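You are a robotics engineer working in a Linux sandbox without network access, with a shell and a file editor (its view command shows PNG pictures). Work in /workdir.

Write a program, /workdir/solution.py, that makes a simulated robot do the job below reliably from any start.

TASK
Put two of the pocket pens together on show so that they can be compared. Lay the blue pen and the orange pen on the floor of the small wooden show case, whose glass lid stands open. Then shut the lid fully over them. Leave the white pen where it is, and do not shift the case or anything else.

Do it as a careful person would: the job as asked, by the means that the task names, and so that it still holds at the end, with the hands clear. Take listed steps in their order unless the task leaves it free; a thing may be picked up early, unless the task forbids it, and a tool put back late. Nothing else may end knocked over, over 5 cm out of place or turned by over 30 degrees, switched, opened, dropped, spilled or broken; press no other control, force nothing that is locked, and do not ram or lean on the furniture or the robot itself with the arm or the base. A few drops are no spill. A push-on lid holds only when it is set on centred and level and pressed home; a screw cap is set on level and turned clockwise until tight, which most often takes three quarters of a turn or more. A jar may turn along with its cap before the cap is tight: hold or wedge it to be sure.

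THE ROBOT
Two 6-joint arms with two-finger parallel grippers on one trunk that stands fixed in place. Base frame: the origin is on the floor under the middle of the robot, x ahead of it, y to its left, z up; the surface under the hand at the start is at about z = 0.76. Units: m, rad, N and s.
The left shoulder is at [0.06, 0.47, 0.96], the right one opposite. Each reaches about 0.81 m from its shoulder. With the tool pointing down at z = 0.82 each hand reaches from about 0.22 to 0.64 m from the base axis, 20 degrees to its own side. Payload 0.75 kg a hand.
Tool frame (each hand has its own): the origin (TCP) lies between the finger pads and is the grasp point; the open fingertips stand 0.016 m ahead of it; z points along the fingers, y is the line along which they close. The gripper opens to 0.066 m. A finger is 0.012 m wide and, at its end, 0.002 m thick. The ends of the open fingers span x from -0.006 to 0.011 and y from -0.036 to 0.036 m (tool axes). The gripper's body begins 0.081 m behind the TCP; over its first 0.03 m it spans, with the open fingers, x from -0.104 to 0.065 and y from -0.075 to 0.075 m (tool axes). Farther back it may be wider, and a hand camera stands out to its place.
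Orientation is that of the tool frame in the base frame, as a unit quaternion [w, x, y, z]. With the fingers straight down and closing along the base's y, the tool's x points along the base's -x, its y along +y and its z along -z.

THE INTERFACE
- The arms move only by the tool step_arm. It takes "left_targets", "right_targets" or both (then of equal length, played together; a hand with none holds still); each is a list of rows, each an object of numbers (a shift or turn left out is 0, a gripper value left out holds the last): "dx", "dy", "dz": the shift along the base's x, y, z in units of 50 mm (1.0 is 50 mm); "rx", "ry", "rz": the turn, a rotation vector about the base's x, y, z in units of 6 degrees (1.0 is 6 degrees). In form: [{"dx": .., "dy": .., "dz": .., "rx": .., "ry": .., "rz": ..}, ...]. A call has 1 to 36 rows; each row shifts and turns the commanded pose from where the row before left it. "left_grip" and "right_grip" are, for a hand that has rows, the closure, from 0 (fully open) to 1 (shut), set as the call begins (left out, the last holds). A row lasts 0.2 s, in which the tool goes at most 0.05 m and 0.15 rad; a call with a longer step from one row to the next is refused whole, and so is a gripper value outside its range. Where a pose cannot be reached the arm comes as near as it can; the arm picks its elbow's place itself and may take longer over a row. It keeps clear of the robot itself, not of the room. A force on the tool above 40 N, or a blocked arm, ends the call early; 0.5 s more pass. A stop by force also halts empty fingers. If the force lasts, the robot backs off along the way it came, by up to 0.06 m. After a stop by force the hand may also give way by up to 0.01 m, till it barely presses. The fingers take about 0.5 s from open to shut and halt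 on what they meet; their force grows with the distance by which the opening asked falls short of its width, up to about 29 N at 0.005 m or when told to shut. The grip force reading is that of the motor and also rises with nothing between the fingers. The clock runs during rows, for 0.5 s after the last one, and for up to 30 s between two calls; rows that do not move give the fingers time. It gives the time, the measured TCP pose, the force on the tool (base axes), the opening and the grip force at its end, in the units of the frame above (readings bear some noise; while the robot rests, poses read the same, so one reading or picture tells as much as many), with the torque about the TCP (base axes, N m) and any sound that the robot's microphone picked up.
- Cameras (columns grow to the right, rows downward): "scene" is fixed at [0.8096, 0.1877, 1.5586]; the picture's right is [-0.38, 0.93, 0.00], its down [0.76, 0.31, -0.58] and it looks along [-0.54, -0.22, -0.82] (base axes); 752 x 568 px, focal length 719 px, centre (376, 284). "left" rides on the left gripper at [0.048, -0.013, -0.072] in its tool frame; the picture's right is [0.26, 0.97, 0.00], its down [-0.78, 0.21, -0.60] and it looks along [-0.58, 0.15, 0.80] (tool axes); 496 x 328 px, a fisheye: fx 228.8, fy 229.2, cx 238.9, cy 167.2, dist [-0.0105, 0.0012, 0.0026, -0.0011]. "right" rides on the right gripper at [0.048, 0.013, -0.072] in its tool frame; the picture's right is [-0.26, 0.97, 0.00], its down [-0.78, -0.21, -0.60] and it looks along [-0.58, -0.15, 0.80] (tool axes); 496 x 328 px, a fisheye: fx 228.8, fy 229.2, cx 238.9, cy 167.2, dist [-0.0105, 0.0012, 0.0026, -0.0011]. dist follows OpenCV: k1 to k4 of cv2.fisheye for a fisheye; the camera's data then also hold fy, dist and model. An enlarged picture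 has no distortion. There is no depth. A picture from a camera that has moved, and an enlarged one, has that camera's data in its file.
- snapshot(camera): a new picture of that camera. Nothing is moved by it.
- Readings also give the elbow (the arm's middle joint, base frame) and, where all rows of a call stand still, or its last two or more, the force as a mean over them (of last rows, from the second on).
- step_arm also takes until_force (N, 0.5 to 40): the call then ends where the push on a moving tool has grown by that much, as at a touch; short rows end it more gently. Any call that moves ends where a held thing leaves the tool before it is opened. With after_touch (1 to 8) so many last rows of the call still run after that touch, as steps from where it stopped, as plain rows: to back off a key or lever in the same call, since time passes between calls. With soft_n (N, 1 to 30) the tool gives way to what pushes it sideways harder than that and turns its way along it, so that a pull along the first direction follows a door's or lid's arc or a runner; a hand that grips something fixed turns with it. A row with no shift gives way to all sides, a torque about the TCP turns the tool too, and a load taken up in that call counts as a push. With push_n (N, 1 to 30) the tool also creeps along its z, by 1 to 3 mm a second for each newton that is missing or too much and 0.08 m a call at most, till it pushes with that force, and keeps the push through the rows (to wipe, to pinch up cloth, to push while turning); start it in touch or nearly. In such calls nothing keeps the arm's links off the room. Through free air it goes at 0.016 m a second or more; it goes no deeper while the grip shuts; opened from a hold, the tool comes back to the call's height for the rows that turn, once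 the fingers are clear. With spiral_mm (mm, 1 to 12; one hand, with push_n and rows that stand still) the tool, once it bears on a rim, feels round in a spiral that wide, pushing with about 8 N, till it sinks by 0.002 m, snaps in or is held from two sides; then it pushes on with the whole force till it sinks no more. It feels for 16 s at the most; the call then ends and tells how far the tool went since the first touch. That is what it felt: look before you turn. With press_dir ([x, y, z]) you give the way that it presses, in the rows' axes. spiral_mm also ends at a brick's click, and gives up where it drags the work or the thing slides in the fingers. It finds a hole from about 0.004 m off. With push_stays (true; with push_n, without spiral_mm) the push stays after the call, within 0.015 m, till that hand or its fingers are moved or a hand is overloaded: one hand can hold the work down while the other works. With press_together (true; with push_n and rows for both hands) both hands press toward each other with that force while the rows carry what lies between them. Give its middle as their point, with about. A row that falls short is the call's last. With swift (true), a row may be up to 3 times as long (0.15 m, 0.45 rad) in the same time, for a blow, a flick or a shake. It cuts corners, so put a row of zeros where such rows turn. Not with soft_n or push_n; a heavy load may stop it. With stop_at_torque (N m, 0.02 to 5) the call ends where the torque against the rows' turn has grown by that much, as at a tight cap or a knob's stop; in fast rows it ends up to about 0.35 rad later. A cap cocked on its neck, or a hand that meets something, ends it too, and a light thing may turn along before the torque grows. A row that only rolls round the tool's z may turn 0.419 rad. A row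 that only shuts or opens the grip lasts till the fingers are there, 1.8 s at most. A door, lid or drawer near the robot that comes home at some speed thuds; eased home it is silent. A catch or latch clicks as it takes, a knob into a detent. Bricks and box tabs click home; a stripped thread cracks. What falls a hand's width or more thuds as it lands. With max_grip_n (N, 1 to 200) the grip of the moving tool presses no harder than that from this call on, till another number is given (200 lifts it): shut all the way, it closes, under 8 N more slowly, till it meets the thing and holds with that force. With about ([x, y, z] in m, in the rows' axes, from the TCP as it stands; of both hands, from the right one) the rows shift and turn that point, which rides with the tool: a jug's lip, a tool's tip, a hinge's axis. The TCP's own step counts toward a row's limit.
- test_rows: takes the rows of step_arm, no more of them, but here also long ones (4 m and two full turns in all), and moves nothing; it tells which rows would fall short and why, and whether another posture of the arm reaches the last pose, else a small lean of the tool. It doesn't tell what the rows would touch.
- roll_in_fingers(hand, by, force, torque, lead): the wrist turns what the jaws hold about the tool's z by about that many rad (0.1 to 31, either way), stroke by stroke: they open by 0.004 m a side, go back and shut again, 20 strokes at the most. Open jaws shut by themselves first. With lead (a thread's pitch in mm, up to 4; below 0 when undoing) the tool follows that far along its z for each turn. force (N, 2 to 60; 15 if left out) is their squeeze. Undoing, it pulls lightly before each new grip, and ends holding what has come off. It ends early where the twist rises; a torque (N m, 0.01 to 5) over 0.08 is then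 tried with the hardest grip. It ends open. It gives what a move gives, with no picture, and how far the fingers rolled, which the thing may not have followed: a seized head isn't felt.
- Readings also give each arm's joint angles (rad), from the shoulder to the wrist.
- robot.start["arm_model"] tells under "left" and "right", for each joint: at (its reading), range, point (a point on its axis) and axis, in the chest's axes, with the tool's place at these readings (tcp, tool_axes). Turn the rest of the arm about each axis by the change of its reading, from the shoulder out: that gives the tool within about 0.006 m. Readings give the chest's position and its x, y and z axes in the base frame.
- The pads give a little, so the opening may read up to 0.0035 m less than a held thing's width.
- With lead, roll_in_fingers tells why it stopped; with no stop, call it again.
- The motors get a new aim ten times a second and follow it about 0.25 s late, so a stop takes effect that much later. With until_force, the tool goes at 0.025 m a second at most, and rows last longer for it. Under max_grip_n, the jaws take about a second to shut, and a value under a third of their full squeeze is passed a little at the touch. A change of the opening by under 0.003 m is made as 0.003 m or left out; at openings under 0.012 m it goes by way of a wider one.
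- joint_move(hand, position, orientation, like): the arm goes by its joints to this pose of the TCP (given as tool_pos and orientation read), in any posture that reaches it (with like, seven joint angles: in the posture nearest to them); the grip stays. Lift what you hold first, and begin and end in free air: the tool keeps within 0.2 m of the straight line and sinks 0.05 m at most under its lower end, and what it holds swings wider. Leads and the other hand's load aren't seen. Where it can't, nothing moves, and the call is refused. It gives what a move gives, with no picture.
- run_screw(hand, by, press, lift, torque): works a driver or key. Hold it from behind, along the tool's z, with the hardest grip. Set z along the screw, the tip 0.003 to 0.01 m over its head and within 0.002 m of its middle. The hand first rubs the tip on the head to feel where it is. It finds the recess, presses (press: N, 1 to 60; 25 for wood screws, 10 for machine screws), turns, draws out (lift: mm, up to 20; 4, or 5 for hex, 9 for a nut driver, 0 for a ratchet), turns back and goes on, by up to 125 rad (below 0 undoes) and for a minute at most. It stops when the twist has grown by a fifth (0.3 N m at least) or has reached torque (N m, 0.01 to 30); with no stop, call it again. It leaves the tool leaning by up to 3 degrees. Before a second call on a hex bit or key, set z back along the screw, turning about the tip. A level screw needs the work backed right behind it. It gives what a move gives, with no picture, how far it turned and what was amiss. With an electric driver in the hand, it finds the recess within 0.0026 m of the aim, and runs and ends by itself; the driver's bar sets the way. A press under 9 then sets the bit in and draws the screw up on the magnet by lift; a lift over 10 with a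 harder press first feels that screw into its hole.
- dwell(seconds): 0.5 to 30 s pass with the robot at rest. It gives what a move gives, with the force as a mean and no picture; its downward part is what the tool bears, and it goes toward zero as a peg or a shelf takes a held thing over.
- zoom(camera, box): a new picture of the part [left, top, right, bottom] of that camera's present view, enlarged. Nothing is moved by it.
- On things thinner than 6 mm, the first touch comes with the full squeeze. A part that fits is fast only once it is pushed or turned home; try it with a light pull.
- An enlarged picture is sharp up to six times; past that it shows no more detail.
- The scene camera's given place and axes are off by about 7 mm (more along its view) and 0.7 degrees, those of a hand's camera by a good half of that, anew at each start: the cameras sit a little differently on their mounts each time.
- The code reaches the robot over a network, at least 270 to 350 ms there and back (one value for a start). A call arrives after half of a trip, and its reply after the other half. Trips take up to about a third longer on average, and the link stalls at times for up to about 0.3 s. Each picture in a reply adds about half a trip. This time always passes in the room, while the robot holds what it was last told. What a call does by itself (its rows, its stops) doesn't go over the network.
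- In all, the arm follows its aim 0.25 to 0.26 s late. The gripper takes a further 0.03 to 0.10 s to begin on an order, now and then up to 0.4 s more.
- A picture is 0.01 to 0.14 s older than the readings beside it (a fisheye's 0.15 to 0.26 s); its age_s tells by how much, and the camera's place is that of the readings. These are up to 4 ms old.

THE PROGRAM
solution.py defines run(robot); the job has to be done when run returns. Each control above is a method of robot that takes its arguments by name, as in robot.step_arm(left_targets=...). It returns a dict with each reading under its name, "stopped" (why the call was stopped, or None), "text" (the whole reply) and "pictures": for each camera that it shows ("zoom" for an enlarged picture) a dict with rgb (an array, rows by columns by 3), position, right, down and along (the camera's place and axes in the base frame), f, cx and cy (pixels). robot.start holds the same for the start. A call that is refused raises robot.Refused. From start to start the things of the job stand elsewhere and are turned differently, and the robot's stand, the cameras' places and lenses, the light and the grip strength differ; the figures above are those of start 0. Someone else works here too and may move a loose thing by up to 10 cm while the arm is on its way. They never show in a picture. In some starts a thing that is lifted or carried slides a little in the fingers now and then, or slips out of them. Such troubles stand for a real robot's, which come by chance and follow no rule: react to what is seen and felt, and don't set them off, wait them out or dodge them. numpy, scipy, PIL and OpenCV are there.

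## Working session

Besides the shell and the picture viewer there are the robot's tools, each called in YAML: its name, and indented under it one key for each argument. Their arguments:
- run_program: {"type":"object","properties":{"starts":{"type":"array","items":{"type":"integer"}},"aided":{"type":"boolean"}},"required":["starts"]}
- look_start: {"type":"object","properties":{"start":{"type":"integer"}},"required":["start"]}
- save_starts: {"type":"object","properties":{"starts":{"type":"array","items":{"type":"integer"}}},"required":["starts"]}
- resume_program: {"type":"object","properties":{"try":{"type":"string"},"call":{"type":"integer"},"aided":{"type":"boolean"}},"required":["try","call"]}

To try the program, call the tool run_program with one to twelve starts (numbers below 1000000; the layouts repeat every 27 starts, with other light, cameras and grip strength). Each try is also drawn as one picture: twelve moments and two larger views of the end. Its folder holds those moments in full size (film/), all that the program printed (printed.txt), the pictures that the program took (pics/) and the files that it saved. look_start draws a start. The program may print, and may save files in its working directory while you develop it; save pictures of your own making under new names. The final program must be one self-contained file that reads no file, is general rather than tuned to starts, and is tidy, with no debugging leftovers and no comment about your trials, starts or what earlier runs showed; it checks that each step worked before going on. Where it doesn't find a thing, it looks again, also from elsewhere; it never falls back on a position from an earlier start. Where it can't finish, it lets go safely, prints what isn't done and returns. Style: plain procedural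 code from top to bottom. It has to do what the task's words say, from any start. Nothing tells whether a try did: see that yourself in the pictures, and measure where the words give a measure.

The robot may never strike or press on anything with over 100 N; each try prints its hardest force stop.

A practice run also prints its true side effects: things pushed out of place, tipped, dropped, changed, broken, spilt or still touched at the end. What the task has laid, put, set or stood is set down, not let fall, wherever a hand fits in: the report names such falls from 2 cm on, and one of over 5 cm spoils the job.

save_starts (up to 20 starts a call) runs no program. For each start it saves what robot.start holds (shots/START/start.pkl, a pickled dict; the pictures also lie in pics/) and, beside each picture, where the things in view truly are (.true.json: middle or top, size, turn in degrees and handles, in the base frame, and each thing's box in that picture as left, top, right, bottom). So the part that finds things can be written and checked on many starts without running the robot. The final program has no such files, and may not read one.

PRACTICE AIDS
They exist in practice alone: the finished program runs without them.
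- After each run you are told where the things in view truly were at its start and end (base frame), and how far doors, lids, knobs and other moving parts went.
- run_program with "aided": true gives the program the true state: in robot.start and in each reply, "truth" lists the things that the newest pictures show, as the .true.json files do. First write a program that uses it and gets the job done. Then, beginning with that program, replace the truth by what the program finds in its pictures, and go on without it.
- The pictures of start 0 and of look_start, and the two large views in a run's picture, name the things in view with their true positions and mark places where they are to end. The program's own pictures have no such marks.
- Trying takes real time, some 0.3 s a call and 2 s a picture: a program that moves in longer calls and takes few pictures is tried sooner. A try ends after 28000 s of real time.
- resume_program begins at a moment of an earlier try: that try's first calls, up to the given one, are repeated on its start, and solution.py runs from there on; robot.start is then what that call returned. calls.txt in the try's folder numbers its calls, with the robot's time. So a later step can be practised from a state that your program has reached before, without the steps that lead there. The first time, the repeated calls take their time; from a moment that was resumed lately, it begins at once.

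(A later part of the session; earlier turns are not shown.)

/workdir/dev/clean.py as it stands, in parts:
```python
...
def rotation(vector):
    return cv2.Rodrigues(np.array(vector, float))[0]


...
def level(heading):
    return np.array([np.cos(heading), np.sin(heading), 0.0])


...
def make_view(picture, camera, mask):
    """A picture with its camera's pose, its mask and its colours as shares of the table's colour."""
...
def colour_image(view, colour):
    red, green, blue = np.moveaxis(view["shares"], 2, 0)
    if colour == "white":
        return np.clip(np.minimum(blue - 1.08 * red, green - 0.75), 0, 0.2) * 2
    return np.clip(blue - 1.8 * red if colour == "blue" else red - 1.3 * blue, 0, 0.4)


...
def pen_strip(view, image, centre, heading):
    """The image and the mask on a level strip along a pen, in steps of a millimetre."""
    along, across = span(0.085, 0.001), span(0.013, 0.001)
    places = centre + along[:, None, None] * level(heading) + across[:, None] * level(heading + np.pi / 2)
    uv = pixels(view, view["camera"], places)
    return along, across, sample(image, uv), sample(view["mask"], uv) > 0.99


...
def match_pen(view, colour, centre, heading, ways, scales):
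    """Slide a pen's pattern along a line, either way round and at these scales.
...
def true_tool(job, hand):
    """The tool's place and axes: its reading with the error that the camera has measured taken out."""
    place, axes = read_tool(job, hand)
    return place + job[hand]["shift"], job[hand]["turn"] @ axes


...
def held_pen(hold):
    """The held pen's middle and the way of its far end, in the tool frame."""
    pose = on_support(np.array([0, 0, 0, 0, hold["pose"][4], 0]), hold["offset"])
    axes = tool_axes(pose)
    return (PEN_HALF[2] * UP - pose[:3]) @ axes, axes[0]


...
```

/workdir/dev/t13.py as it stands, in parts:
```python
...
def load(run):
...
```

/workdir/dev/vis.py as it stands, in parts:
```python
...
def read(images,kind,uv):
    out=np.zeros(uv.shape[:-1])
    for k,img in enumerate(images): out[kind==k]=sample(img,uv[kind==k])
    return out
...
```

View /workdir/dev/m1.png

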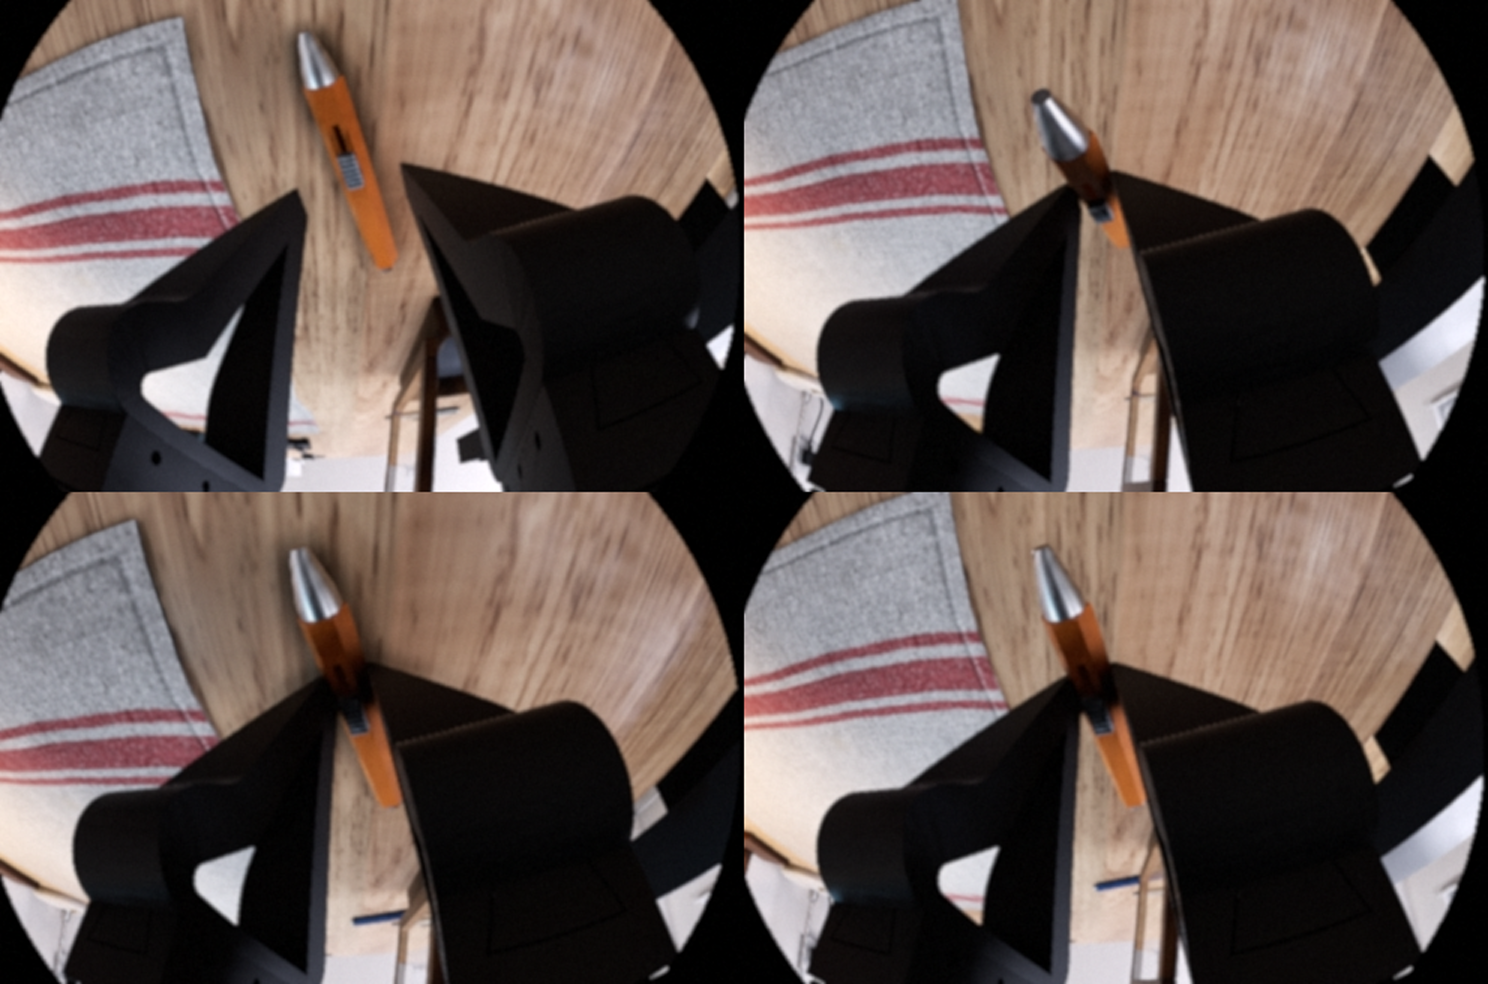

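```bash
cd /workdir && cat > dev/t47.py <<'E'
import sys,pickle,numpy as np,cv2,glob,re
sys.path.insert(0,'dev'); import clean as S
from multiprocessing import Pool
TILTS=np.arange(-50,51,10)
def fit(v,rgb=None):
    hand=v['hand']; w=dict(v['view']); 
    if rgb is not None: w['rgb']=rgb
    view=S.make_view(w,w['camera'],w['mask'])
    job={'reply':v['reply'],hand:v['arm']}; hold=dict(v['arm']['hold'])
    place,axes=S.true_tool(job,hand); middle,far=S.held_pen(hold)
    c,h=place+axes@middle,np.arctan2(axes[1]@far,axes[0]@far)
    colour=v.get('colour')
    pivot=c-hold['offset']*S.level(h); out={}
    for colour in S.COLOURS:
        r=[]
        for t in TILTS:
            turn=S.rotation(t*S.DEG*S.level(h+np.pi/2))
            cam=turn@view['camera'][0],pivot+turn@(view['camera'][1]-pivot)
            p=S.match_pen(dict(view,camera=cam),colour,c+0.004*S.UP,h,[hold['tip']],[1])
            r.append((p['misfit'],(p['centre']-c)@S.level(h)*1000))
        out[colour]=np.array(r)
    return min(out.values(),key=lambda r:r[:,0].min())
def one(f):
    res=[]
    try: V=pickle.load(open(f,'rb'))
    except Exception: return res
    for i,v in enumerate(V):
        if v['tag'][0]=='check_hold' and 'hold' in v['arm'] and 'tip' in v['arm']['hold']:
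            try: res.append((f.split('/')[1],i,v['hand'],v['arm']['hold']['tip'],fit(v)))
            except Exception as e: print(f,i,e)
    return res
if __name__=='__main__':
    np.set_printoptions(precision=2,suppress=True,linewidth=200)
    V=pickle.load(open('runs/024_start131/views.pkl','rb'))
    v=[v for v in V if v['hand']=='right' and v['tag'][0]=='check_hold'][1]
    print(fit(v).T); print(fit(v,cv2.imread('runs/022_start131/pics/096_right.png')[...,::-1].copy()).T)
    fs=[f for f in sorted(glob.glob('runs/0*/views.pkl')) if f.split('/')[1]>='013']
    R=sum(Pool(4).map(one,fs),[]); pickle.dump(R,open('/tmp/t47.pkl','wb'))
    best=np.array([TILTS[r[4][:,0].argmin()] for r in R]); print(len(R),dict(zip(*np.unique(best,return_counts=True))))
    for r in R:
        if abs(TILTS[r[4][:,0].argmin()])>=20: print(r[:4],r[4][:,0])
E
nproc; time python3 dev/t47.py
```

```text
2
[[  0.08   0.3    0.26   0.19   0.16   0.04   0.05   0.05   0.2    0.3    0.41]
 [-27.   -28.   -18.    -6.    -2.     0.     3.     5.     6.     6.   -29.  ]]
[[  0.     0.45   0.53   0.54   0.57   0.52   0.34   0.18   0.57   1.25   1.17]
 [ 35.   -25.    -1.     8.    13.    16.    19.    20.    21.    35.    35.  ]]
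252 {np.int64(-50): np.int64(137), np.int64(-40): np.int64(22), np.int64(-30): np.int64(16), np.int64(-10): np.int64(1), np.int64(0): np.int64(63), np.int64(10): np.int64(5), np.int64(20): np.int64(2), np.int64(30): np.int64(2), np.int64(40): np.int64(3), np.int64(50): np.int64(1)}
('013_start16', 8, 'left', np.float64(1.0)) [ 0.   12.26  7.65  6.54  5.21  3.17  2.32  2.27  1.98  2.04  1.23]
('013_start17', 5, 'left', np.float64(-1.0)) [0.02 0.86 1.29 1.3  0.98 0.8  0.5  0.68 0.7  0.7  0.7 ]
('013_start18', 3, 'left', np.float64(1.0)) [0.64 0.   0.   9.7  7.71 7.27 6.47 5.67 1.59 1.16 1.09]
('013_start18', 4, 'left', np.float64(1.0)) [ 0.06  0.01  0.   27.11 15.61  1.02  0.66  0.79  0.71  0.59  0.63]
('013_start18', 18, 'right', np.float64(-1.0)) [0.57 0.12 0.16 0.22 0.17 0.17 0.24 0.3  0.35 0.43 0.36]
('013_start18', 19, 'right', np.float64(-1.0)) [0.57 0.16 0.15 0.19 0.16 0.16 0.23 0.29 0.33 0.41 0.33]
('013_start18', 25, 'right', np.float64(-1.0)) [0.04 0.19 0.4  0.33 0.26 0.42 0.68 0.71 0.7  0.64 0.5 ]
('013_start18', 33, 'right', np.float64(-1.0)) [0.   0.18 0.31 0.91 1.37 0.69 0.63 0.63 0.57 0.46 0.41]
('013_start18', 34, 'right', np.float64(-1.0)) [0.02 0.34 0.13 0.14 0.15 0.07 0.15 0.22 0.27 0.31 0.37]
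('013_start20', 7, 'left', np.float64(1.0)) [ 0.01  0.52 12.11  9.41  7.66  7.6   5.92  4.31  2.05  1.2   1.02]
('013_start20', 13, 'right', np.float64(1.0)) [0.   7.24 9.59 7.29 6.66 5.7  1.62 0.98 0.86 0.83 0.77]
('013_start20', 14, 'right', np.float64(1.0)) [ 0.    9.42  7.91 12.02 11.89  1.19  1.13  1.02  0.99  2.41  3.7 ]
('015_start36', 3, 'left', np.float64(1.0)) [0.04 0.24 0.23 0.22 0.11 0.05 0.11 0.14 0.17 0.17 0.1 ]
('016_start12', 13, 'right', np.float64(-1.0)) [0.03 1.44 0.15 0.12 0.16 0.04 0.04 0.06 0.07 0.24 0.31]
('016_start12', 14, 'right', np.float64(-1.0)) [0.   0.37 0.93 4.39 0.62 0.98 0.93 0.79 0.61 0.27 0.27]
('016_start15', 8, 'left', np.float64(-1.0)) [0.   0.   0.29 0.56 0.64 0.4  0.21 0.15 0.58 0.48 0.42]
('016_start15', 9, 'left', np.float64(-1.0)) [0.04 0.08 0.29 0.25 0.24 0.08 0.08 0.07 0.08 0.07 0.07]
('016_start3', 20, 'left', np.float64(-1.0)) [0.08 0.27 0.   1.12 0.75 0.58 0.51 0.61 0.38 0.36 0.32]
('016_start3', 21, 'left', np.float64(-1.0)) [3.07 0.   0.82 1.75 0.65 0.85 0.61 0.55 0.68 0.75 0.8 ]
('016_start3', 31, 'left', np.float64(1.0)) [ 0.03  0.09 10.74  7.41  6.48  2.69  1.26  0.89  0.81  0.84  0.81]
('016_start3', 32, 'left', np.float64(1.0)) [ 0.02  0.01 20.34  8.39  8.94  2.99  1.06  0.84  0.82  0.73  0.72]
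('016_start33', 12, 'right', np.float64(-1.0)) [0.42 0.33 0.39 0.2  0.22 0.22 0.16 0.07 0.1  0.13 0.13]
('016_start33', 13, 'right', np.float64(-1.0)) [0.76 0.2  0.28 0.11 0.17 0.23 0.17 0.08 0.11 0.14 0.13]
('016_start36', 3, 'left', np.float64(1.0)) [0.03 0.22 0.22 0.21 0.1  0.04 0.09 0.14 0.17 0.15 0.07]
('016_start36', 13, 'right', np.float64(1.0)) [0.   2.1  4.68 6.5  7.08 6.43 5.93 5.9  1.66 1.14 0.97]
('016_start36', 14, 'right', np.float64(1.0)) [ 0.    6.32 21.51 13.17 29.26  3.31  1.23  1.17  1.04  2.3   2.  ]
('017_start12', 14, 'right', np.float64(-1.0)) [0.04 1.63 0.16 0.12 0.16 0.05 0.06 0.05 0.06 0.16 0.28]
('017_start21', 3, 'left', np.float64(-1.0)) [0.   4.65 0.47 0.66 0.8  0.82 0.75 0.8  0.88 1.   0.98]
('017_start21', 4, 'left', np.float64(-1.0)) [0.01 1.74 0.83 0.69 0.96 0.49 0.41 0.62 0.74 0.82 0.84]
('017_start21', 17, 'right', np.float64(-1.0)) [0.   0.09 0.2  0.17 0.33 0.37 0.72 0.8  0.82 0.88 0.89]
('017_start21', 18, 'right', np.float64(-1.0)) [0.   0.32 0.11 0.33 0.33 0.35 0.81 0.84 0.78 0.88 1.01]
('017_start21', 19, 'right', np.float64(-1.0)) [0.   0.32 0.1  0.81 0.32 0.33 0.76 0.78 0.84 0.79 0.67]
('017_start25', 8, 'left', np.float64(-1.0)) [0.   0.46 0.45 0.12 0.05 0.05 0.13 0.13 0.07 0.11 0.06]
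('017_start25', 9, 'left', np.float64(-1.0)) [0.   0.38 0.13 0.14 0.06 0.03 0.03 0.04 0.11 0.14 0.15]
('017_start25', 19, 'right', np.float64(1.0)) [0.03 4.   2.22 1.71 1.59 1.76 1.15 1.01 0.8  0.76 0.7 ]
('017_start25', 20, 'right', np.float64(1.0)) [ 0.    3.03 35.92 37.02 18.13  1.33  1.12  1.19  1.26  4.35  1.55]
('017_start26', 3, 'left', np.float64(1.0)) [ 0.   17.66  4.52  7.15  6.79  6.2   5.89  2.24  1.42  1.03  0.79]
('017_start26', 4, 'left', np.float64(1.0)) [ 0.02 18.47  5.41  9.65  9.41  2.67  1.47  1.25  1.09  1.06  0.7 ]
('017_start26', 12, 'right', np.float64(1.0)) [ 0.    4.14 16.76  5.71  7.68  6.73  6.    5.87  5.87  5.34  5.43]
('017_start26', 13, 'right', np.float64(1.0)) [0.03 0.56 0.54 0.97 0.51 0.28 0.14 0.19 0.08 0.11 0.12]
('017_start3', 7, 'right', np.float64(-1.0)) [0.27 0.05 0.03 0.71 0.24 0.09 0.09 0.24 0.35 0.41 0.48]
('017_start3', 8, 'right', np.float64(-1.0)) [0.54 0.04 0.06 1.35 1.15 1.57 0.78 0.52 0.74 0.8  0.83]
('017_start3', 13, 'right', np.float64(-1.0)) [0.   0.35 0.71 1.15 0.88 1.49 1.1  0.82 0.56 0.19 0.06]
('017_start3', 14, 'right', np.float64(-1.0)) [0.   0.27 0.46 1.26 0.71 1.26 0.99 0.8  0.49 0.13 0.1 ]
('020_start0', 6, 'left', np.float64(1.0)) [ 0.15  0.    0.   14.39  8.34  7.38  6.33  3.3   2.44  1.76  1.4 ]
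('020_start0', 7, 'left', np.float64(1.0)) [ 0.23  0.18  0.   26.9   7.54  8.16  4.59  3.7   2.61  1.86  1.67]
('020_start0', 8, 'left', np.float64(1.0)) [ 0.19  0.    0.   30.97 13.27 11.79  7.09  3.68  2.78  2.09  1.73]
('020_start0', 13, 'right', np.float64(1.0)) [ 0.    4.98 18.98  7.52  6.28  6.53  5.65  5.64  5.44  5.78  4.83]
('020_start0', 14, 'right', np.float64(1.0)) [ 0.    7.04 31.22  7.62 20.07 27.81 19.07 15.92  3.55  2.73  2.6 ]
('020_start1', 6, 'left', np.float64(-1.0)) [0.71 0.35 0.12 0.18 0.15 0.05 0.05 0.05 0.05 0.04 0.19]
('020_start1', 19, 'right', np.float64(1.0)) [ 0.   40.97  2.32  7.49  7.41  6.67  5.77  4.29  3.32  2.72  2.95]
('020_start1', 20, 'right', np.float64(1.0)) [ 0.    2.86 14.55 10.42 23.87  7.42  1.47  1.18  0.71  2.26  1.32]
('020_start10', 6, 'left', np.float64(1.0)) [0.   3.45 7.22 8.49 7.43 6.57 1.33 1.19 0.85 0.82 0.79]
('020_start10', 7, 'left', np.float64(1.0)) [ 0.02 25.34 10.67 11.63  8.84  1.98  0.77  0.8   0.73  0.69  0.65]
('020_start10', 16, 'right', np.float64(-1.0)) [0.03 0.09 0.66 0.2  0.22 0.07 0.17 0.28 0.1  0.09 0.13]
('020_start12', 3, 'left', np.float64(1.0)) [0.13 0.22 0.14 0.25 0.14 0.07 0.07 0.06 0.06 0.06 0.06]
('020_start12', 9, 'right', np.float64(-1.0)) [0.05 0.05 0.21 0.19 0.2  0.09 0.07 0.06 0.07 0.06 0.31]
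('020_start12', 10, 'right', np.float64(-1.0)) [0.23 0.   0.28 3.83 0.87 0.8  0.96 0.76 0.66 0.2  0.29]
('020_start6', 12, 'right', np.float64(1.0)) [0.08 0.23 0.22 0.21 0.14 0.1  0.09 0.1  0.17 0.2  0.19]
('020_start6', 13, 'right', np.float64(1.0)) [0.08 0.63 0.89 0.41 0.2  0.15 0.13 0.17 0.23 0.14 0.05]
('020_start9', 7, 'left', np.float64(1.0)) [0.3  0.29 0.14 0.22 0.1  0.03 0.03 0.03 0.03 0.03 0.1 ]
('020_start9', 16, 'right', np.float64(1.0)) [0.1  0.   4.85 2.09 1.75 1.64 1.56 1.33 1.46 1.14 1.08]
('020_start9', 17, 'right', np.float64(1.0)) [ 0.    9.58 20.9   8.49 19.97  2.17  1.21  1.15  0.99  1.29  1.23]
('021_start1', 6, 'left', np.float64(-1.0)) [0.33 0.35 0.12 0.18 0.15 0.05 0.05 0.05 0.05 0.03 0.22]
('021_start1', 13, 'right', np.float64(1.0)) [0.   3.44 2.17 5.68 5.8  5.77 5.1  4.53 4.86 4.51 4.99]
('021_start1', 14, 'right', np.float64(1.0)) [ 0.    1.62 12.11  6.5  21.9   7.16  1.55  0.84  1.03  2.2   1.63]
('021_start14', 4, 'left', np.float64(-1.0)) [0.   3.44 0.42 0.56 0.71 0.72 0.78 0.82 0.92 1.   0.93]
('021_start14', 11, 'right', np.float64(1.0)) [0.   0.   9.31 2.94 5.5  5.53 5.2  5.   4.82 4.48 3.95]
('021_start14', 12, 'right', np.float64(1.0)) [ 0.    1.25 12.61 14.94 22.5  25.74  1.43  1.09  0.98  1.69  1.38]
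('021_start5', 4, 'left', np.float64(1.0)) [0.   0.   4.58 9.   5.48 1.55 0.94 0.64 0.61 0.59 0.54]
('021_start5', 5, 'left', np.float64(1.0)) [ 0.02  0.01 11.68 12.17  5.27  1.07  0.84  0.75  0.68  0.68  0.65]
('021_start5', 11, 'right', np.float64(-1.0)) [0.   0.02 0.54 0.75 1.04 0.86 0.68 0.68 0.78 0.8  0.85]
('021_start5', 12, 'right', np.float64(-1.0)) [0.   0.11 0.56 1.25 1.23 1.   0.98 0.83 0.65 0.26 0.22]
('021_start9', 12, 'right', np.float64(1.0)) [0.05 0.   3.18 1.66 1.55 1.49 1.64 1.58 1.69 1.22 1.12]
('021_start9', 13, 'right', np.float64(1.0)) [ 0.   14.6  43.44  7.95 31.24  2.16  1.23  1.17  1.02  2.18  1.66]
('023_start127', 3, 'left', np.float64(1.0)) [0.25 0.   0.12 5.02 7.62 6.49 6.08 3.05 1.19 0.94 0.79]
('023_start127', 7, 'left', np.float64(1.0)) [0.   3.52 5.24 7.52 7.75 1.67 1.28 0.95 0.93 0.99 1.05]
('023_start127', 8, 'left', np.float64(1.0)) [ 0.02  0.5  12.7   9.05  6.96  1.31  0.97  0.97  0.82  0.78  0.71]
('023_start127', 13, 'right', np.float64(1.0)) [0.34 0.05 0.   3.78 2.18 2.07 2.17 2.1  2.08 2.09 2.06]
('023_start127', 14, 'right', np.float64(1.0)) [ 0.22  0.    0.   19.57 38.87 40.1   1.36  1.21  1.14  2.62  1.  ]
('023_start131', 10, 'right', np.float64(-1.0)) [0.   0.23 0.68 0.94 0.64 1.08 0.96 0.8  0.6  0.28 0.08]
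('024_start10', 7, 'right', np.float64(-1.0)) [0.01 1.12 1.4  1.14 1.17 0.94 0.9  0.88 1.01 1.02 1.  ]
('024_start10', 8, 'right', np.float64(-1.0)) [ 0.   13.51  0.64  1.02  1.08  0.96  0.97  0.93  0.87  1.04  1.07]
('024_start10', 9, 'right', np.float64(-1.0)) [ 0.   26.8   0.68  0.97  1.08  0.96  0.96  0.9   0.89  1.03  1.03]
('024_start10', 12, 'right', np.float64(-1.0)) [0.   0.88 1.2  1.02 0.81 0.78 0.81 0.82 0.86 0.94 0.94]
('024_start10', 13, 'right', np.float64(-1.0)) [0.03 0.42 0.51 0.48 0.56 0.77 0.81 0.86 0.85 0.78 1.  ]
('024_start10', 14, 'right', np.float64(-1.0)) [0.   0.49 0.51 0.36 0.57 0.74 0.79 0.86 0.81 0.76 1.  ]
('024_start10', 17, 'right', np.float64(-1.0)) [0.   0.03 1.48 1.15 0.97 0.85 0.81 0.87 0.89 1.02 0.95]
('024_start10', 18, 'right', np.float64(-1.0)) [0.   0.07 0.95 0.67 0.7  0.72 0.85 0.9  0.82 0.84 1.05]
('024_start10', 19, 'right', np.float64(-1.0)) [0.   0.1  0.77 0.64 0.73 0.71 0.82 0.87 0.83 0.85 1.02]
('024_start10', 22, 'right', np.float64(-1.0)) [0.   0.93 1.43 1.27 1.16 0.99 0.92 0.9  0.92 1.01 1.03]
('024_start10', 23, 'right', np.float64(-1.0)) [ 0.   68.36  0.74  1.08  1.19  1.    1.    0.94  0.9   1.06  1.06]
('024_start10', 24, 'right', np.float64(-1.0)) [0.   0.61 0.73 1.06 1.17 1.   0.99 0.93 0.88 1.05 1.05]
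('024_start10', 27, 'right', np.float64(-1.0)) [0.   0.74 1.15 0.73 0.73 0.78 0.82 0.84 0.92 0.9  0.91]
('024_start10', 28, 'right', np.float64(-1.0)) [0.   0.21 0.35 0.32 0.5  0.71 1.03 0.78 0.67 0.67 0.97]
('024_start10', 32, 'left', np.float64(1.0)) [0.   6.55 8.6  7.91 7.88 6.67 1.39 0.77 0.8  0.79 0.75]
('024_start10', 33, 'left', np.float64(1.0)) [0.   2.95 6.91 7.56 6.55 5.16 1.27 1.14 0.84 0.82 0.79]
('024_start10', 34, 'left', np.float64(1.0)) [0.   9.16 6.26 7.66 6.75 6.33 5.09 1.27 1.09 0.8  0.78]
('024_start10', 37, 'left', np.float64(1.0)) [0.   4.33 9.9  9.95 2.04 1.33 1.11 0.87 0.85 0.82 0.79]
('024_start10', 38, 'left', np.float64(1.0)) [0.   2.46 6.1  9.99 2.03 1.35 1.09 0.91 0.85 0.83 0.79]
('024_start10', 39, 'left', np.float64(1.0)) [ 0.    2.64  4.95 10.1   2.11  1.35  1.1   0.92  0.85  0.83  0.79]
('024_start10', 42, 'left', np.float64(1.0)) [0.   3.64 9.14 8.92 8.37 5.1  1.36 0.7  0.74 0.74 0.71]
('024_start10', 43, 'left', np.float64(1.0)) [0.   0.88 6.78 5.2  5.05 2.79 1.14 0.96 0.93 0.9  0.78]
('024_start10', 44, 'left', np.float64(1.0)) [0.   1.08 5.09 4.75 4.78 3.25 1.12 0.95 0.91 0.89 0.79]
('024_start10', 47, 'left', np.float64(1.0)) [0.   4.08 9.23 8.41 7.35 6.98 1.4  1.14 0.81 0.79 0.76]
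('024_start10', 48, 'left', np.float64(1.0)) [0.   2.81 9.21 7.75 6.76 6.57 1.34 1.19 0.83 0.81 0.79]
('024_start10', 49, 'left', np.float64(1.0)) [0.   1.65 8.26 7.62 6.9  6.23 1.33 1.18 0.83 0.82 0.79]
('024_start10', 57, 'left', np.float64(1.0)) [0.   2.52 9.83 8.86 8.09 4.97 0.63 0.68 0.76 0.74 0.72]
('024_start10', 58, 'left', np.float64(1.0)) [0.   1.19 5.8  5.12 4.88 2.87 1.1  0.92 0.89 0.89 0.8 ]
('024_start10', 59, 'left', np.float64(1.0)) [0.   1.31 5.42 5.64 4.71 3.12 1.1  1.03 0.91 0.9  0.8 ]
('024_start131', 9, 'left', np.float64(1.0)) [0.52 0.2  0.16 0.12 0.04 0.01 0.06 0.05 0.05 0.01 0.07]
('024_start131', 13, 'left', np.float64(1.0)) [0.06 0.17 0.23 0.27 0.15 0.06 0.07 0.22 0.25 0.26 0.18]
('024_start131', 15, 'left', np.float64(1.0)) [0.01 0.16 0.23 0.35 0.18 0.07 0.09 0.1  0.13 0.23 0.29]
('024_start131', 28, 'left', np.float64(1.0)) [0.05 0.11 0.17 0.26 0.18 0.09 0.08 0.15 0.22 0.25 0.23]
('024_start131', 29, 'left', np.float64(1.0)) [0.   3.83 6.03 6.1  4.7  4.57 3.23 1.46 0.96 0.81 0.56]
('024_start131', 30, 'left', np.float64(1.0)) [0.   3.9  6.27 6.02 5.04 4.36 3.06 1.55 1.09 0.86 0.6 ]
('024_start131', 34, 'right', np.float64(-1.0)) [0.   0.42 2.03 0.56 0.74 0.72 0.52 0.41 0.82 0.89 0.86]
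('024_start131', 39, 'right', np.float64(-1.0)) [0.03 0.   1.37 0.37 1.12 1.06 0.77 0.77 0.76 0.82 0.9 ]
('024_start131', 40, 'right', np.float64(-1.0)) [ 0.02  0.   18.75  0.26  0.95  1.11  1.03  0.87  0.77  0.89  1.38]
('024_start131', 41, 'right', np.float64(-1.0)) [ 0.13  0.   17.17  0.31  0.81  1.11  1.02  0.82  0.66  0.63  0.82]
('024_start131', 44, 'right', np.float64(-1.0)) [0.   0.   0.37 0.4  0.19 0.22 0.23 0.24 0.67 0.76 1.18]
('024_start131', 45, 'right', np.float64(-1.0)) [0.   0.73 0.54 0.33 0.26 0.28 0.23 0.36 0.52 1.29 1.2 ]
('024_start131', 46, 'right', np.float64(-1.0)) [0.   0.28 0.9  0.34 0.31 0.27 0.28 0.2  0.4  1.43 1.21]
('024_start131', 52, 'right', np.float64(-1.0)) [0.   0.57 0.47 0.4  0.6  0.66 0.52 0.52 0.8  0.83 0.85]
('024_start131', 53, 'right', np.float64(-1.0)) [0.   2.08 0.94 0.4  0.82 0.69 0.69 0.56 0.74 0.88 1.02]
('024_start131', 57, 'right', np.float64(-1.0)) [0.   0.   1.46 0.77 1.08 1.04 0.85 0.76 0.67 0.73 0.89]
('024_start131', 58, 'right', np.float64(-1.0)) [ 0.    0.   19.97  0.24  1.    1.02  0.96  0.83  0.69  0.86  0.93]
('024_start131', 59, 'right', np.float64(-1.0)) [ 0.    0.   19.58  0.35  1.08  1.02  0.98  0.83  0.74  0.74  0.9 ]
('024_start131', 62, 'right', np.float64(-1.0)) [0.   0.04 0.19 0.48 0.34 0.37 0.27 0.23 0.6  0.74 1.17]
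('024_start131', 63, 'right', np.float64(-1.0)) [0.   0.25 0.56 0.33 0.3  0.29 0.31 0.32 0.49 1.33 1.17]
('024_start131', 64, 'right', np.float64(-1.0)) [0.02 0.19 0.25 0.24 0.18 0.06 0.05 0.05 0.08 0.09 0.1 ]
('024_start16', 8, 'right', np.float64(-1.0)) [ 0.   19.11  0.94  1.17  0.93  0.92  0.91  0.83  0.88  1.03  1.04]
('024_start16', 10, 'right', np.float64(-1.0)) [0.   1.81 0.49 0.72 0.78 0.95 0.9  0.84 0.74 0.99 1.04]
('024_start16', 13, 'right', np.float64(-1.0)) [0.   0.12 0.13 0.4  0.18 0.19 0.25 0.56 0.73 0.8  0.94]
('024_start16', 14, 'right', np.float64(-1.0)) [0.   0.06 0.71 0.23 0.26 0.33 0.41 0.67 0.8  0.8  0.96]
('024_start16', 15, 'right', np.float64(-1.0)) [0.   0.12 0.62 0.19 0.24 0.45 0.4  0.7  0.77 0.78 0.96]
('024_start16', 23, 'right', np.float64(-1.0)) [0.   7.25 0.98 1.24 0.93 0.94 0.9  0.85 0.9  1.02 1.02]
('024_start16', 24, 'right', np.float64(-1.0)) [0.   1.31 1.11 0.65 0.77 0.91 0.9  0.88 0.97 0.96 0.99]
('024_start16', 25, 'right', np.float64(-1.0)) [0.   3.02 1.15 0.72 0.76 0.92 0.91 0.88 0.98 0.97 1.  ]
('024_start16', 28, 'right', np.float64(-1.0)) [0.   0.55 0.24 0.65 0.25 0.25 0.33 0.6  0.75 0.81 0.96]
('024_start16', 29, 'right', np.float64(-1.0)) [0.   0.06 0.55 0.2  0.44 0.55 0.41 0.64 0.75 0.79 0.97]
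('024_start16', 30, 'right', np.float64(-1.0)) [0.   0.08 0.57 0.22 0.38 0.49 0.45 0.72 0.76 0.81 0.98]
('024_start16', 34, 'left', np.float64(1.0)) [0.01 5.9  6.92 7.32 6.13 5.83 5.51 3.15 1.39 0.77 0.78]
('024_start16', 35, 'left', np.float64(1.0)) [0.02 0.17 8.68 7.15 6.75 4.4  3.38 1.68 1.09 0.69 0.6 ]
('024_start16', 36, 'left', np.float64(1.0)) [0.02 0.3  9.04 7.32 6.77 5.04 3.75 2.37 1.22 0.69 0.63]
('024_start16', 47, 'left', np.float64(1.0)) [0.   0.96 5.26 5.35 5.44 4.61 4.11 2.35 1.09 0.98 0.75]
('024_start16', 60, 'left', np.float64(-1.0)) [0.   0.33 0.25 0.83 0.51 0.7  0.67 0.54 0.51 0.95 1.01]
('024_start16', 61, 'left', np.float64(-1.0)) [0.   0.19 1.8  0.42 0.11 0.15 0.88 0.82 0.8  0.71 0.75]
('024_start16', 62, 'left', np.float64(-1.0)) [0.   0.19 1.96 0.41 0.1  0.14 0.93 0.8  0.8  0.69 0.71]
('024_start26', 3, 'left', np.float64(1.0)) [0.04 0.18 0.05 0.23 0.13 0.06 0.06 0.11 0.2  0.2  0.16]
('024_start26', 4, 'left', np.float64(1.0)) [0.   9.3  5.09 6.81 6.46 5.95 5.53 2.26 1.44 1.3  0.81]
('024_start26', 5, 'left', np.float64(1.0)) [0.   4.67 5.72 6.71 6.38 5.89 5.36 2.66 1.5  1.32 0.8 ]
('024_start26', 8, 'left', np.float64(1.0)) [ 0.   10.17  8.7  11.74  6.81  3.54  2.42  1.98  1.66  1.39  0.8 ]
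('024_start26', 9, 'left', np.float64(1.0)) [0.   0.78 2.54 9.26 6.88 3.52 2.42 2.17 1.89 1.4  0.81]
('024_start26', 10, 'left', np.float64(1.0)) [0.   1.24 2.69 9.01 6.97 3.53 2.43 2.07 1.85 1.38 0.8 ]
('024_start26', 13, 'left', np.float64(1.0)) [0.   6.13 6.58 5.49 5.12 4.55 3.97 1.52 1.2  1.14 0.86]
('024_start26', 14, 'left', np.float64(1.0)) [ 0.   10.68  4.69  4.38  4.23  3.8   3.58  1.71  1.22  1.18  0.85]
('024_start26', 15, 'left', np.float64(1.0)) [0.   2.37 5.1  4.81 4.42 4.17 3.76 1.72 1.23 1.16 0.85]
('024_start26', 18, 'left', np.float64(1.0)) [0.04 0.22 0.05 0.22 0.12 0.06 0.06 0.1  0.21 0.19 0.14]
('024_start26', 19, 'left', np.float64(1.0)) [0.   4.74 5.57 6.58 6.1  5.63 5.3  2.73 1.5  1.3  0.8 ]
('024_start26', 20, 'left', np.float64(1.0)) [0.   8.88 5.1  6.3  6.29 6.09 5.28 2.25 1.44 1.28 0.8 ]
('024_start26', 23, 'left', np.float64(1.0)) [ 0.   10.28  7.9  11.41  7.01  3.46  2.39  2.04  1.6   1.37  0.8 ]
('024_start26', 24, 'left', np.float64(1.0)) [0.   3.11 6.41 7.93 6.84 3.47 2.42 2.15 1.67 1.31 1.03]
('024_start26', 25, 'left', np.float64(1.0)) [ 0.   15.82  4.29  7.59  6.85  3.48  2.43  2.16  1.69  1.34  1.02]
('024_start26', 28, 'left', np.float64(1.0)) [0.   1.96 6.75 5.69 5.11 4.65 4.43 1.84 1.26 1.17 0.87]
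('024_start26', 29, 'left', np.float64(1.0)) [0.   2.7  5.1  5.06 4.45 4.21 3.77 1.81 1.25 1.17 0.85]
('024_start26', 30, 'left', np.float64(1.0)) [0.   2.27 4.96 5.12 4.54 4.39 4.08 1.81 1.25 1.17 0.84]
('024_start26', 34, 'right', np.float64(1.0)) [0.47 0.11 0.   4.13 1.74 1.93 1.77 1.82 1.58 1.44 1.34]
('024_start26', 35, 'right', np.float64(1.0)) [0.49 0.02 0.   3.71 4.84 5.71 4.91 4.43 3.7  3.92 3.55]
('024_start26', 36, 'right', np.float64(1.0)) [0.48 0.03 0.   4.1  4.93 5.27 4.85 4.07 3.73 4.14 3.35]
('024_start26', 39, 'right', np.float64(1.0)) [0.05 0.16 0.03 0.28 0.09 0.07 0.07 0.07 0.08 0.24 0.45]
('024_start26', 40, 'right', np.float64(1.0)) [0.09 0.17 0.03 0.63 0.15 0.08 0.07 0.08 0.09 0.38 0.46]
('024_start26', 41, 'right', np.float64(1.0)) [ 0.46  0.09  0.   12.85  3.84  5.04  2.69  1.93  1.6   1.48  1.32]
('024_start26', 44, 'right', np.float64(1.0)) [0.   0.   1.7  3.47 1.52 1.71 1.56 1.54 1.65 1.48 1.51]
('024_start26', 45, 'right', np.float64(1.0)) [0.11 0.   0.97 2.67 2.2  2.   1.82 1.53 1.63 1.62 1.41]
('024_start26', 46, 'right', np.float64(1.0)) [0.06 0.   1.31 3.32 1.9  1.78 1.7  1.48 1.54 1.56 1.29]
('024_start26', 49, 'right', np.float64(1.0)) [0.96 0.18 0.   7.54 2.54 3.03 2.78 3.   2.57 1.72 1.58]
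('024_start26', 50, 'right', np.float64(1.0)) [0.62 0.14 0.   6.57 4.99 5.62 4.57 4.63 3.84 2.81 2.37]
('024_start26', 51, 'right', np.float64(1.0)) [4.26 0.08 0.   6.07 5.6  6.04 5.83 4.84 4.36 2.84 2.6 ]
('024_start26', 54, 'right', np.float64(1.0)) [0.73 0.   0.   5.22 7.52 7.14 5.05 2.9  2.05 1.8  1.71]
('024_start26', 59, 'right', np.float64(1.0)) [0.   0.   1.18 5.47 6.04 5.2  4.56 4.14 4.34 3.75 3.46]
('024_start26', 60, 'right', np.float64(1.0)) [0.1  0.   1.29 4.06 4.56 4.7  3.45 3.2  2.76 2.5  2.48]
('024_start26', 61, 'right', np.float64(1.0)) [0.13 0.   5.44 3.21 5.42 5.13 3.14 2.89 2.67 2.6  2.35]
real	0m12.757s
user	0m22.366s
sys	0m1.617s
```

```bash
cd /workdir && cat > dev/t47.py <<'E'
import sys,pickle,numpy as np,cv2,glob,re
sys.path.insert(0,'dev'); import clean as S
from multiprocessing import Pool
TILTS=np.array([-20,-10,0,10,20,30,40])
def fit(v,rgb=None):
    hand=v['hand']; w=dict(v['view']); 
    if rgb is not None: w['rgb']=rgb
    view=S.make_view(w,w['camera'],w['mask'])
    job={'reply':v['reply'],hand:v['arm']}; hold=dict(v['arm']['hold'])
    place,axes=S.true_tool(job,hand); middle,far=S.held_pen(hold)
    c,h=place+axes@middle,np.arctan2(axes[1]@far,axes[0]@far)
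    def amount(col):
        a,b,t,s=S.pen_strip(view,S.colour_image(view,col),c+0.004*S.UP,h); return (t*s)[:,8:-8].sum()
    colour=max(S.COLOURS,key=amount)
    pivot=c-hold['offset']*S.level(h); r=[]
    for t in TILTS:
        turn=S.rotation(-t*S.DEG*S.level(h+np.pi/2))
        cam=turn@view['camera'][0],pivot+turn@(view['camera'][1]-pivot)
        p=S.match_pen(dict(view,camera=cam),colour,c+0.004*S.UP,h,[hold['tip']],[1])
        r.append((p['misfit'],(p['centre']-c)@S.level(h)*1000,p['seen']))
    p=S.match_pen(view,colour,c+0.004*S.UP,h,[hold['tip']],np.arange(0.5,1.31,0.05))
    a,b,t,s=S.pen_strip(view,S.colour_image(view,colour),c+0.004*S.UP,h)
    on=((t*s)[:,7:-7].max(1)-(t*s)[:,[0,-1]].max(1))>0.06
    return dict(r=np.array(r),scale=p['scale'],colour=colour,ends=a[on][[0,-1]]*1000+hold['offset']*1000 if on.any() else np.zeros(2))
def one(f):
    res=[]
    V=pickle.load(open(f,'rb'))
    for i,v in enumerate(V):
        if v['tag'][0]=='check_hold' and 'hold' in v['arm'] and 'tip' in v['arm']['hold']:
            res.append((f.split('/')[1],i,v['hand'],int(v['arm']['hold']['tip']),fit(v)))
    return res
if __name__=='__main__':
    np.set_printoptions(precision=2,suppress=True,linewidth=200)
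    V=pickle.load(open('runs/024_start131/views.pkl','rb'))
    v=[v for v in V if v['hand']=='right' and v['tag'][0]=='check_hold'][1]
    for x in fit(v),fit(v,cv2.imread('runs/022_start131/pics/096_right.png')[...,::-1].copy()): print(x['r'].T,x['scale'],x['colour'],x['ends'])
    fs=[f for f in sorted(glob.glob('runs/0*/views.pkl')) if f.split('/')[1]>='013']
    R=sum(Pool(2).map(one,fs),[]); pickle.dump(R,open('/tmp/t47.pkl','wb'))
    best=np.array([TILTS[r[4]['r'][:,0].argmin()] for r in R]); print(len(R),np.unique(best,return_counts=True))
    print(np.unique([round(r[4]['scale'],2) for r in R],return_counts=True))
    for tip in(-1,1):
        E=np.array([r[4]['ends'] for r in R if r[3]==tip]); print(tip,np.percentile(E,[0,2,10,50,90,98,100],axis=0).T, np.percentile(E[:,1]-E[:,0],[0,2,10,50,90,98,100]))
E
python3 dev/t47.py
```

```text
[[  0.05   0.05   0.04   0.16   0.19   0.26   0.3 ]
 [  5.     3.     0.    -2.    -6.   -18.   -28.  ]
 [  0.61   0.71   0.87   0.84   0.81   0.74   0.62]] 1.1000000000000005 orange [-29.15  60.85]
[[ 0.05  0.06  0.07  0.06  0.08  0.24  2.69]
 [11.    9.    6.    2.   -2.   -7.   35.  ]
 [ 0.32  0.32  0.36  0.41  0.49  0.7   0.73]] 1.0500000000000005 orange [-23.15  17.85]
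252 (array([-20, -10,   0,  10,  20,  30,  40]), array([ 16,  41, 150,   6,   2,  12,  25]))
(array([0.8 , 0.85, 0.9 , 0.95, 1.  , 1.05, 1.1 , 1.15, 1.2 , 1.25, 1.3 ]), array([ 1,  1,  8, 28, 90, 40, 57, 16,  4,  2,  5]))
-1 [[-65.02 -57.12 -46.33 -29.97 -18.15 -16.34 -15.93]
 [ 32.67  34.75  49.11  60.77  72.97  87.33  95.05]] [ 79.   79.   85.   90.  108.1 124.  149. ]
1 [[-70.23 -67.9  -56.41 -42.46 -29.87 -27.3  -25.71]
 [ 13.93  31.96  34.97  46.65  61.03  80.6   95.93]] [ 56.    75.44  84.7   89.   109.3  128.26 136.  ]
```

```bash
cd /workdir && python3 - <<'E'
import pickle,numpy as np
np.set_printoptions(precision=2,suppress=True,linewidth=200)
R=pickle.load(open('/tmp/t47.pkl','rb'))
for tip in(-1,1):
  for col in('blue','orange'):
    s=np.array([r[4]['r'][2,2] for r in R if r[3]==tip and r[4]['colour']==col]); print(tip,col,len(s),np.percentile(s,[0,2,10,25,50,90,100]) if len(s) else '')
for r in sorted(R,key=lambda r:r[4]['r'][2,2])[:10]: print(r[:4],r[4]['colour'],r[4]['r'][2],r[4]['ends'])
for r in sorted(R,key=lambda r:np.diff(r[4]['ends']))[:6]: print(r[:4],r[4]['colour'],r[4]['r'][2],r[4]['ends'])
E
```

```text
-1 blue 37 [0.74 0.75 0.81 0.84 0.86 0.94 1.  ]
-1 orange 77 [0.77 0.78 0.83 0.84 0.87 0.96 0.99]
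1 blue 96 [0.77 0.79 0.81 0.86 0.92 1.   1.  ]
1 orange 42 [0.49 0.51 0.56 0.62 0.79 0.95 0.98]
('024_start26', 61, 'right', 1) orange [0.22 0.   0.49] [-31.  40.]
('017_start26', 12, 'right', 1) orange [ 0.09 -2.    0.52] [-43.75  33.25]
('024_start26', 36, 'right', 1) orange [0.12 0.   0.52] [-41.54  47.46]
('024_start26', 35, 'right', 1) orange [0.12 0.   0.53] [-41.54  48.46]
('024_start26', 34, 'right', 1) orange [ 0.15 -1.    0.55] [-47.54  80.46]
('024_start26', 45, 'right', 1) orange [0.16 0.   0.58] [-28.79  55.21]
('024_start26', 46, 'right', 1) orange [0.16 0.   0.58] [-28.79  66.21]
('020_start0', 14, 'right', 1) orange [0.13 0.   0.59] [-41.07  14.93]
('020_start0', 13, 'right', 1) orange [ 0.05 -1.    0.59] [-42.07  13.93]
('024_start26', 50, 'right', 1) orange [0.13 1.   0.61] [-70.23  51.77]
('020_start0', 13, 'right', 1) orange [ 0.05 -1.    0.59] [-42.07  13.93]
('020_start0', 14, 'right', 1) orange [0.13 0.   0.59] [-41.07  14.93]
('024_start26', 61, 'right', 1) orange [0.22 0.   0.49] [-31.  40.]
('017_start26', 12, 'right', 1) orange [ 0.09 -2.    0.52] [-43.75  33.25]
('017_start25', 8, 'left', -1) blue [ 0.05 -1.    0.99] [-46.33  32.67]
('024_start16', 60, 'left', -1) blue [0.02 0.   0.86] [-44.25  34.75]
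```

```bash
cd /workdir && python3 - <<'E'
import pickle,numpy as np
np.set_printoptions(precision=2,suppress=True,linewidth=200)
R=pickle.load(open('/tmp/t47.pkl','rb'))
for name,sel in(('lift/shake',lambda n:n.startswith('024')),('carry',lambda n:not n.startswith('024'))):
    d=[(b[4]['r'][2,2]/a[4]['r'][2,2],b[4]['r'][2,1],b[0],b[1]) for a,b in zip(R,R[1:]) if a[0]==b[0] and b[1]==a[1]+1 and sel(a[0])]
    print(name,len(d),np.percentile([x[0] for x in d],[0,2,10,50,90,100]),np.percentile([x[1] for x in d],[0,2,10,50,90,98,100]))
    print(sorted(d)[:3])
E
```

```text
lift/shake 85 [0.63 0.88 0.95 1.   1.02 1.23] [-8.   -0.32  0.    0.    1.    1.    2.  ]
[(np.float64(0.6285428027717582), np.float64(0.0), '024_start26', 61), (np.float64(0.8366762989845011), np.float64(0.0), '024_start131', 4), (np.float64(0.9004442866998511), np.float64(0.0), '024_start131', 15)]
carry 60 [0.83 0.88 0.92 1.   1.1  1.68] [0. 0. 0. 0. 0. 0. 1.]
[(np.float64(0.8322196490714538), np.float64(0.0), '017_start25', 9), (np.float64(0.8741200323299229), np.float64(0.0), '020_start6', 5), (np.float64(0.8917755409591803), np.float64(0.9999999999999998), '017_start21', 18)]
```

```bash
cd /workdir && python3 - <<'E'
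import glob,re
for f in sorted(glob.glob('runs/0*/dbg.txt')):
    L=open(f).read().split('\n')
    for i,l in enumerate(L):
        if 'left the tool' in l and 'STOPPED' in l:
            j=max(k for k in range(i) if ' grip ' in L[k]) if any(' grip ' in x for x in L[:i]) else 0
            print(f.split('/')[1], 'dt since grip',round(float(l.split()[0])-float(L[j].split()[0]),1),'moves done',sum(' move ' in x for x in L[j:i]),re.search(r'row \d+',l)[0])
E
grep -l "left the tool" runs/0*/printed.txt | tr '\n' ' '
```

```text
010_start22 dt since grip 1.9 moves done 1 row 8
013_start16 dt since grip 1.9 moves done 1 row 9
013_start18 dt since grip 11.6 moves done 4 row 3
016_start3 dt since grip 0.0 moves done 0 row 5
017_start26 dt since grip 0.0 moves done 0 row 6
020_start10 dt since grip 0.0 moves done 0 row 5
024_start10 dt since grip 0.0 moves done 0 row 5
024_start10 dt since grip 2.5 moves done 1 row 8
024_start131 dt since grip 0.0 moves done 0 row 6
024_start16 dt since grip 0.0 moves done 0 row 5
024_start26 dt since grip 0.0 moves done 0 row 6
runs/010_start22/printed.txt runs/013_start16/printed.txt runs/013_start18/printed.txt runs/016_start3/printed.txt runs/017_start26/printed.txt runs/020_start10/printed.txt runs/022_start131/printed.txt runs/024_start10/printed.txt runs/024_start131/printed.txt runs/024_start16/printed.txt runs/024_start26/printed.txt 
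```

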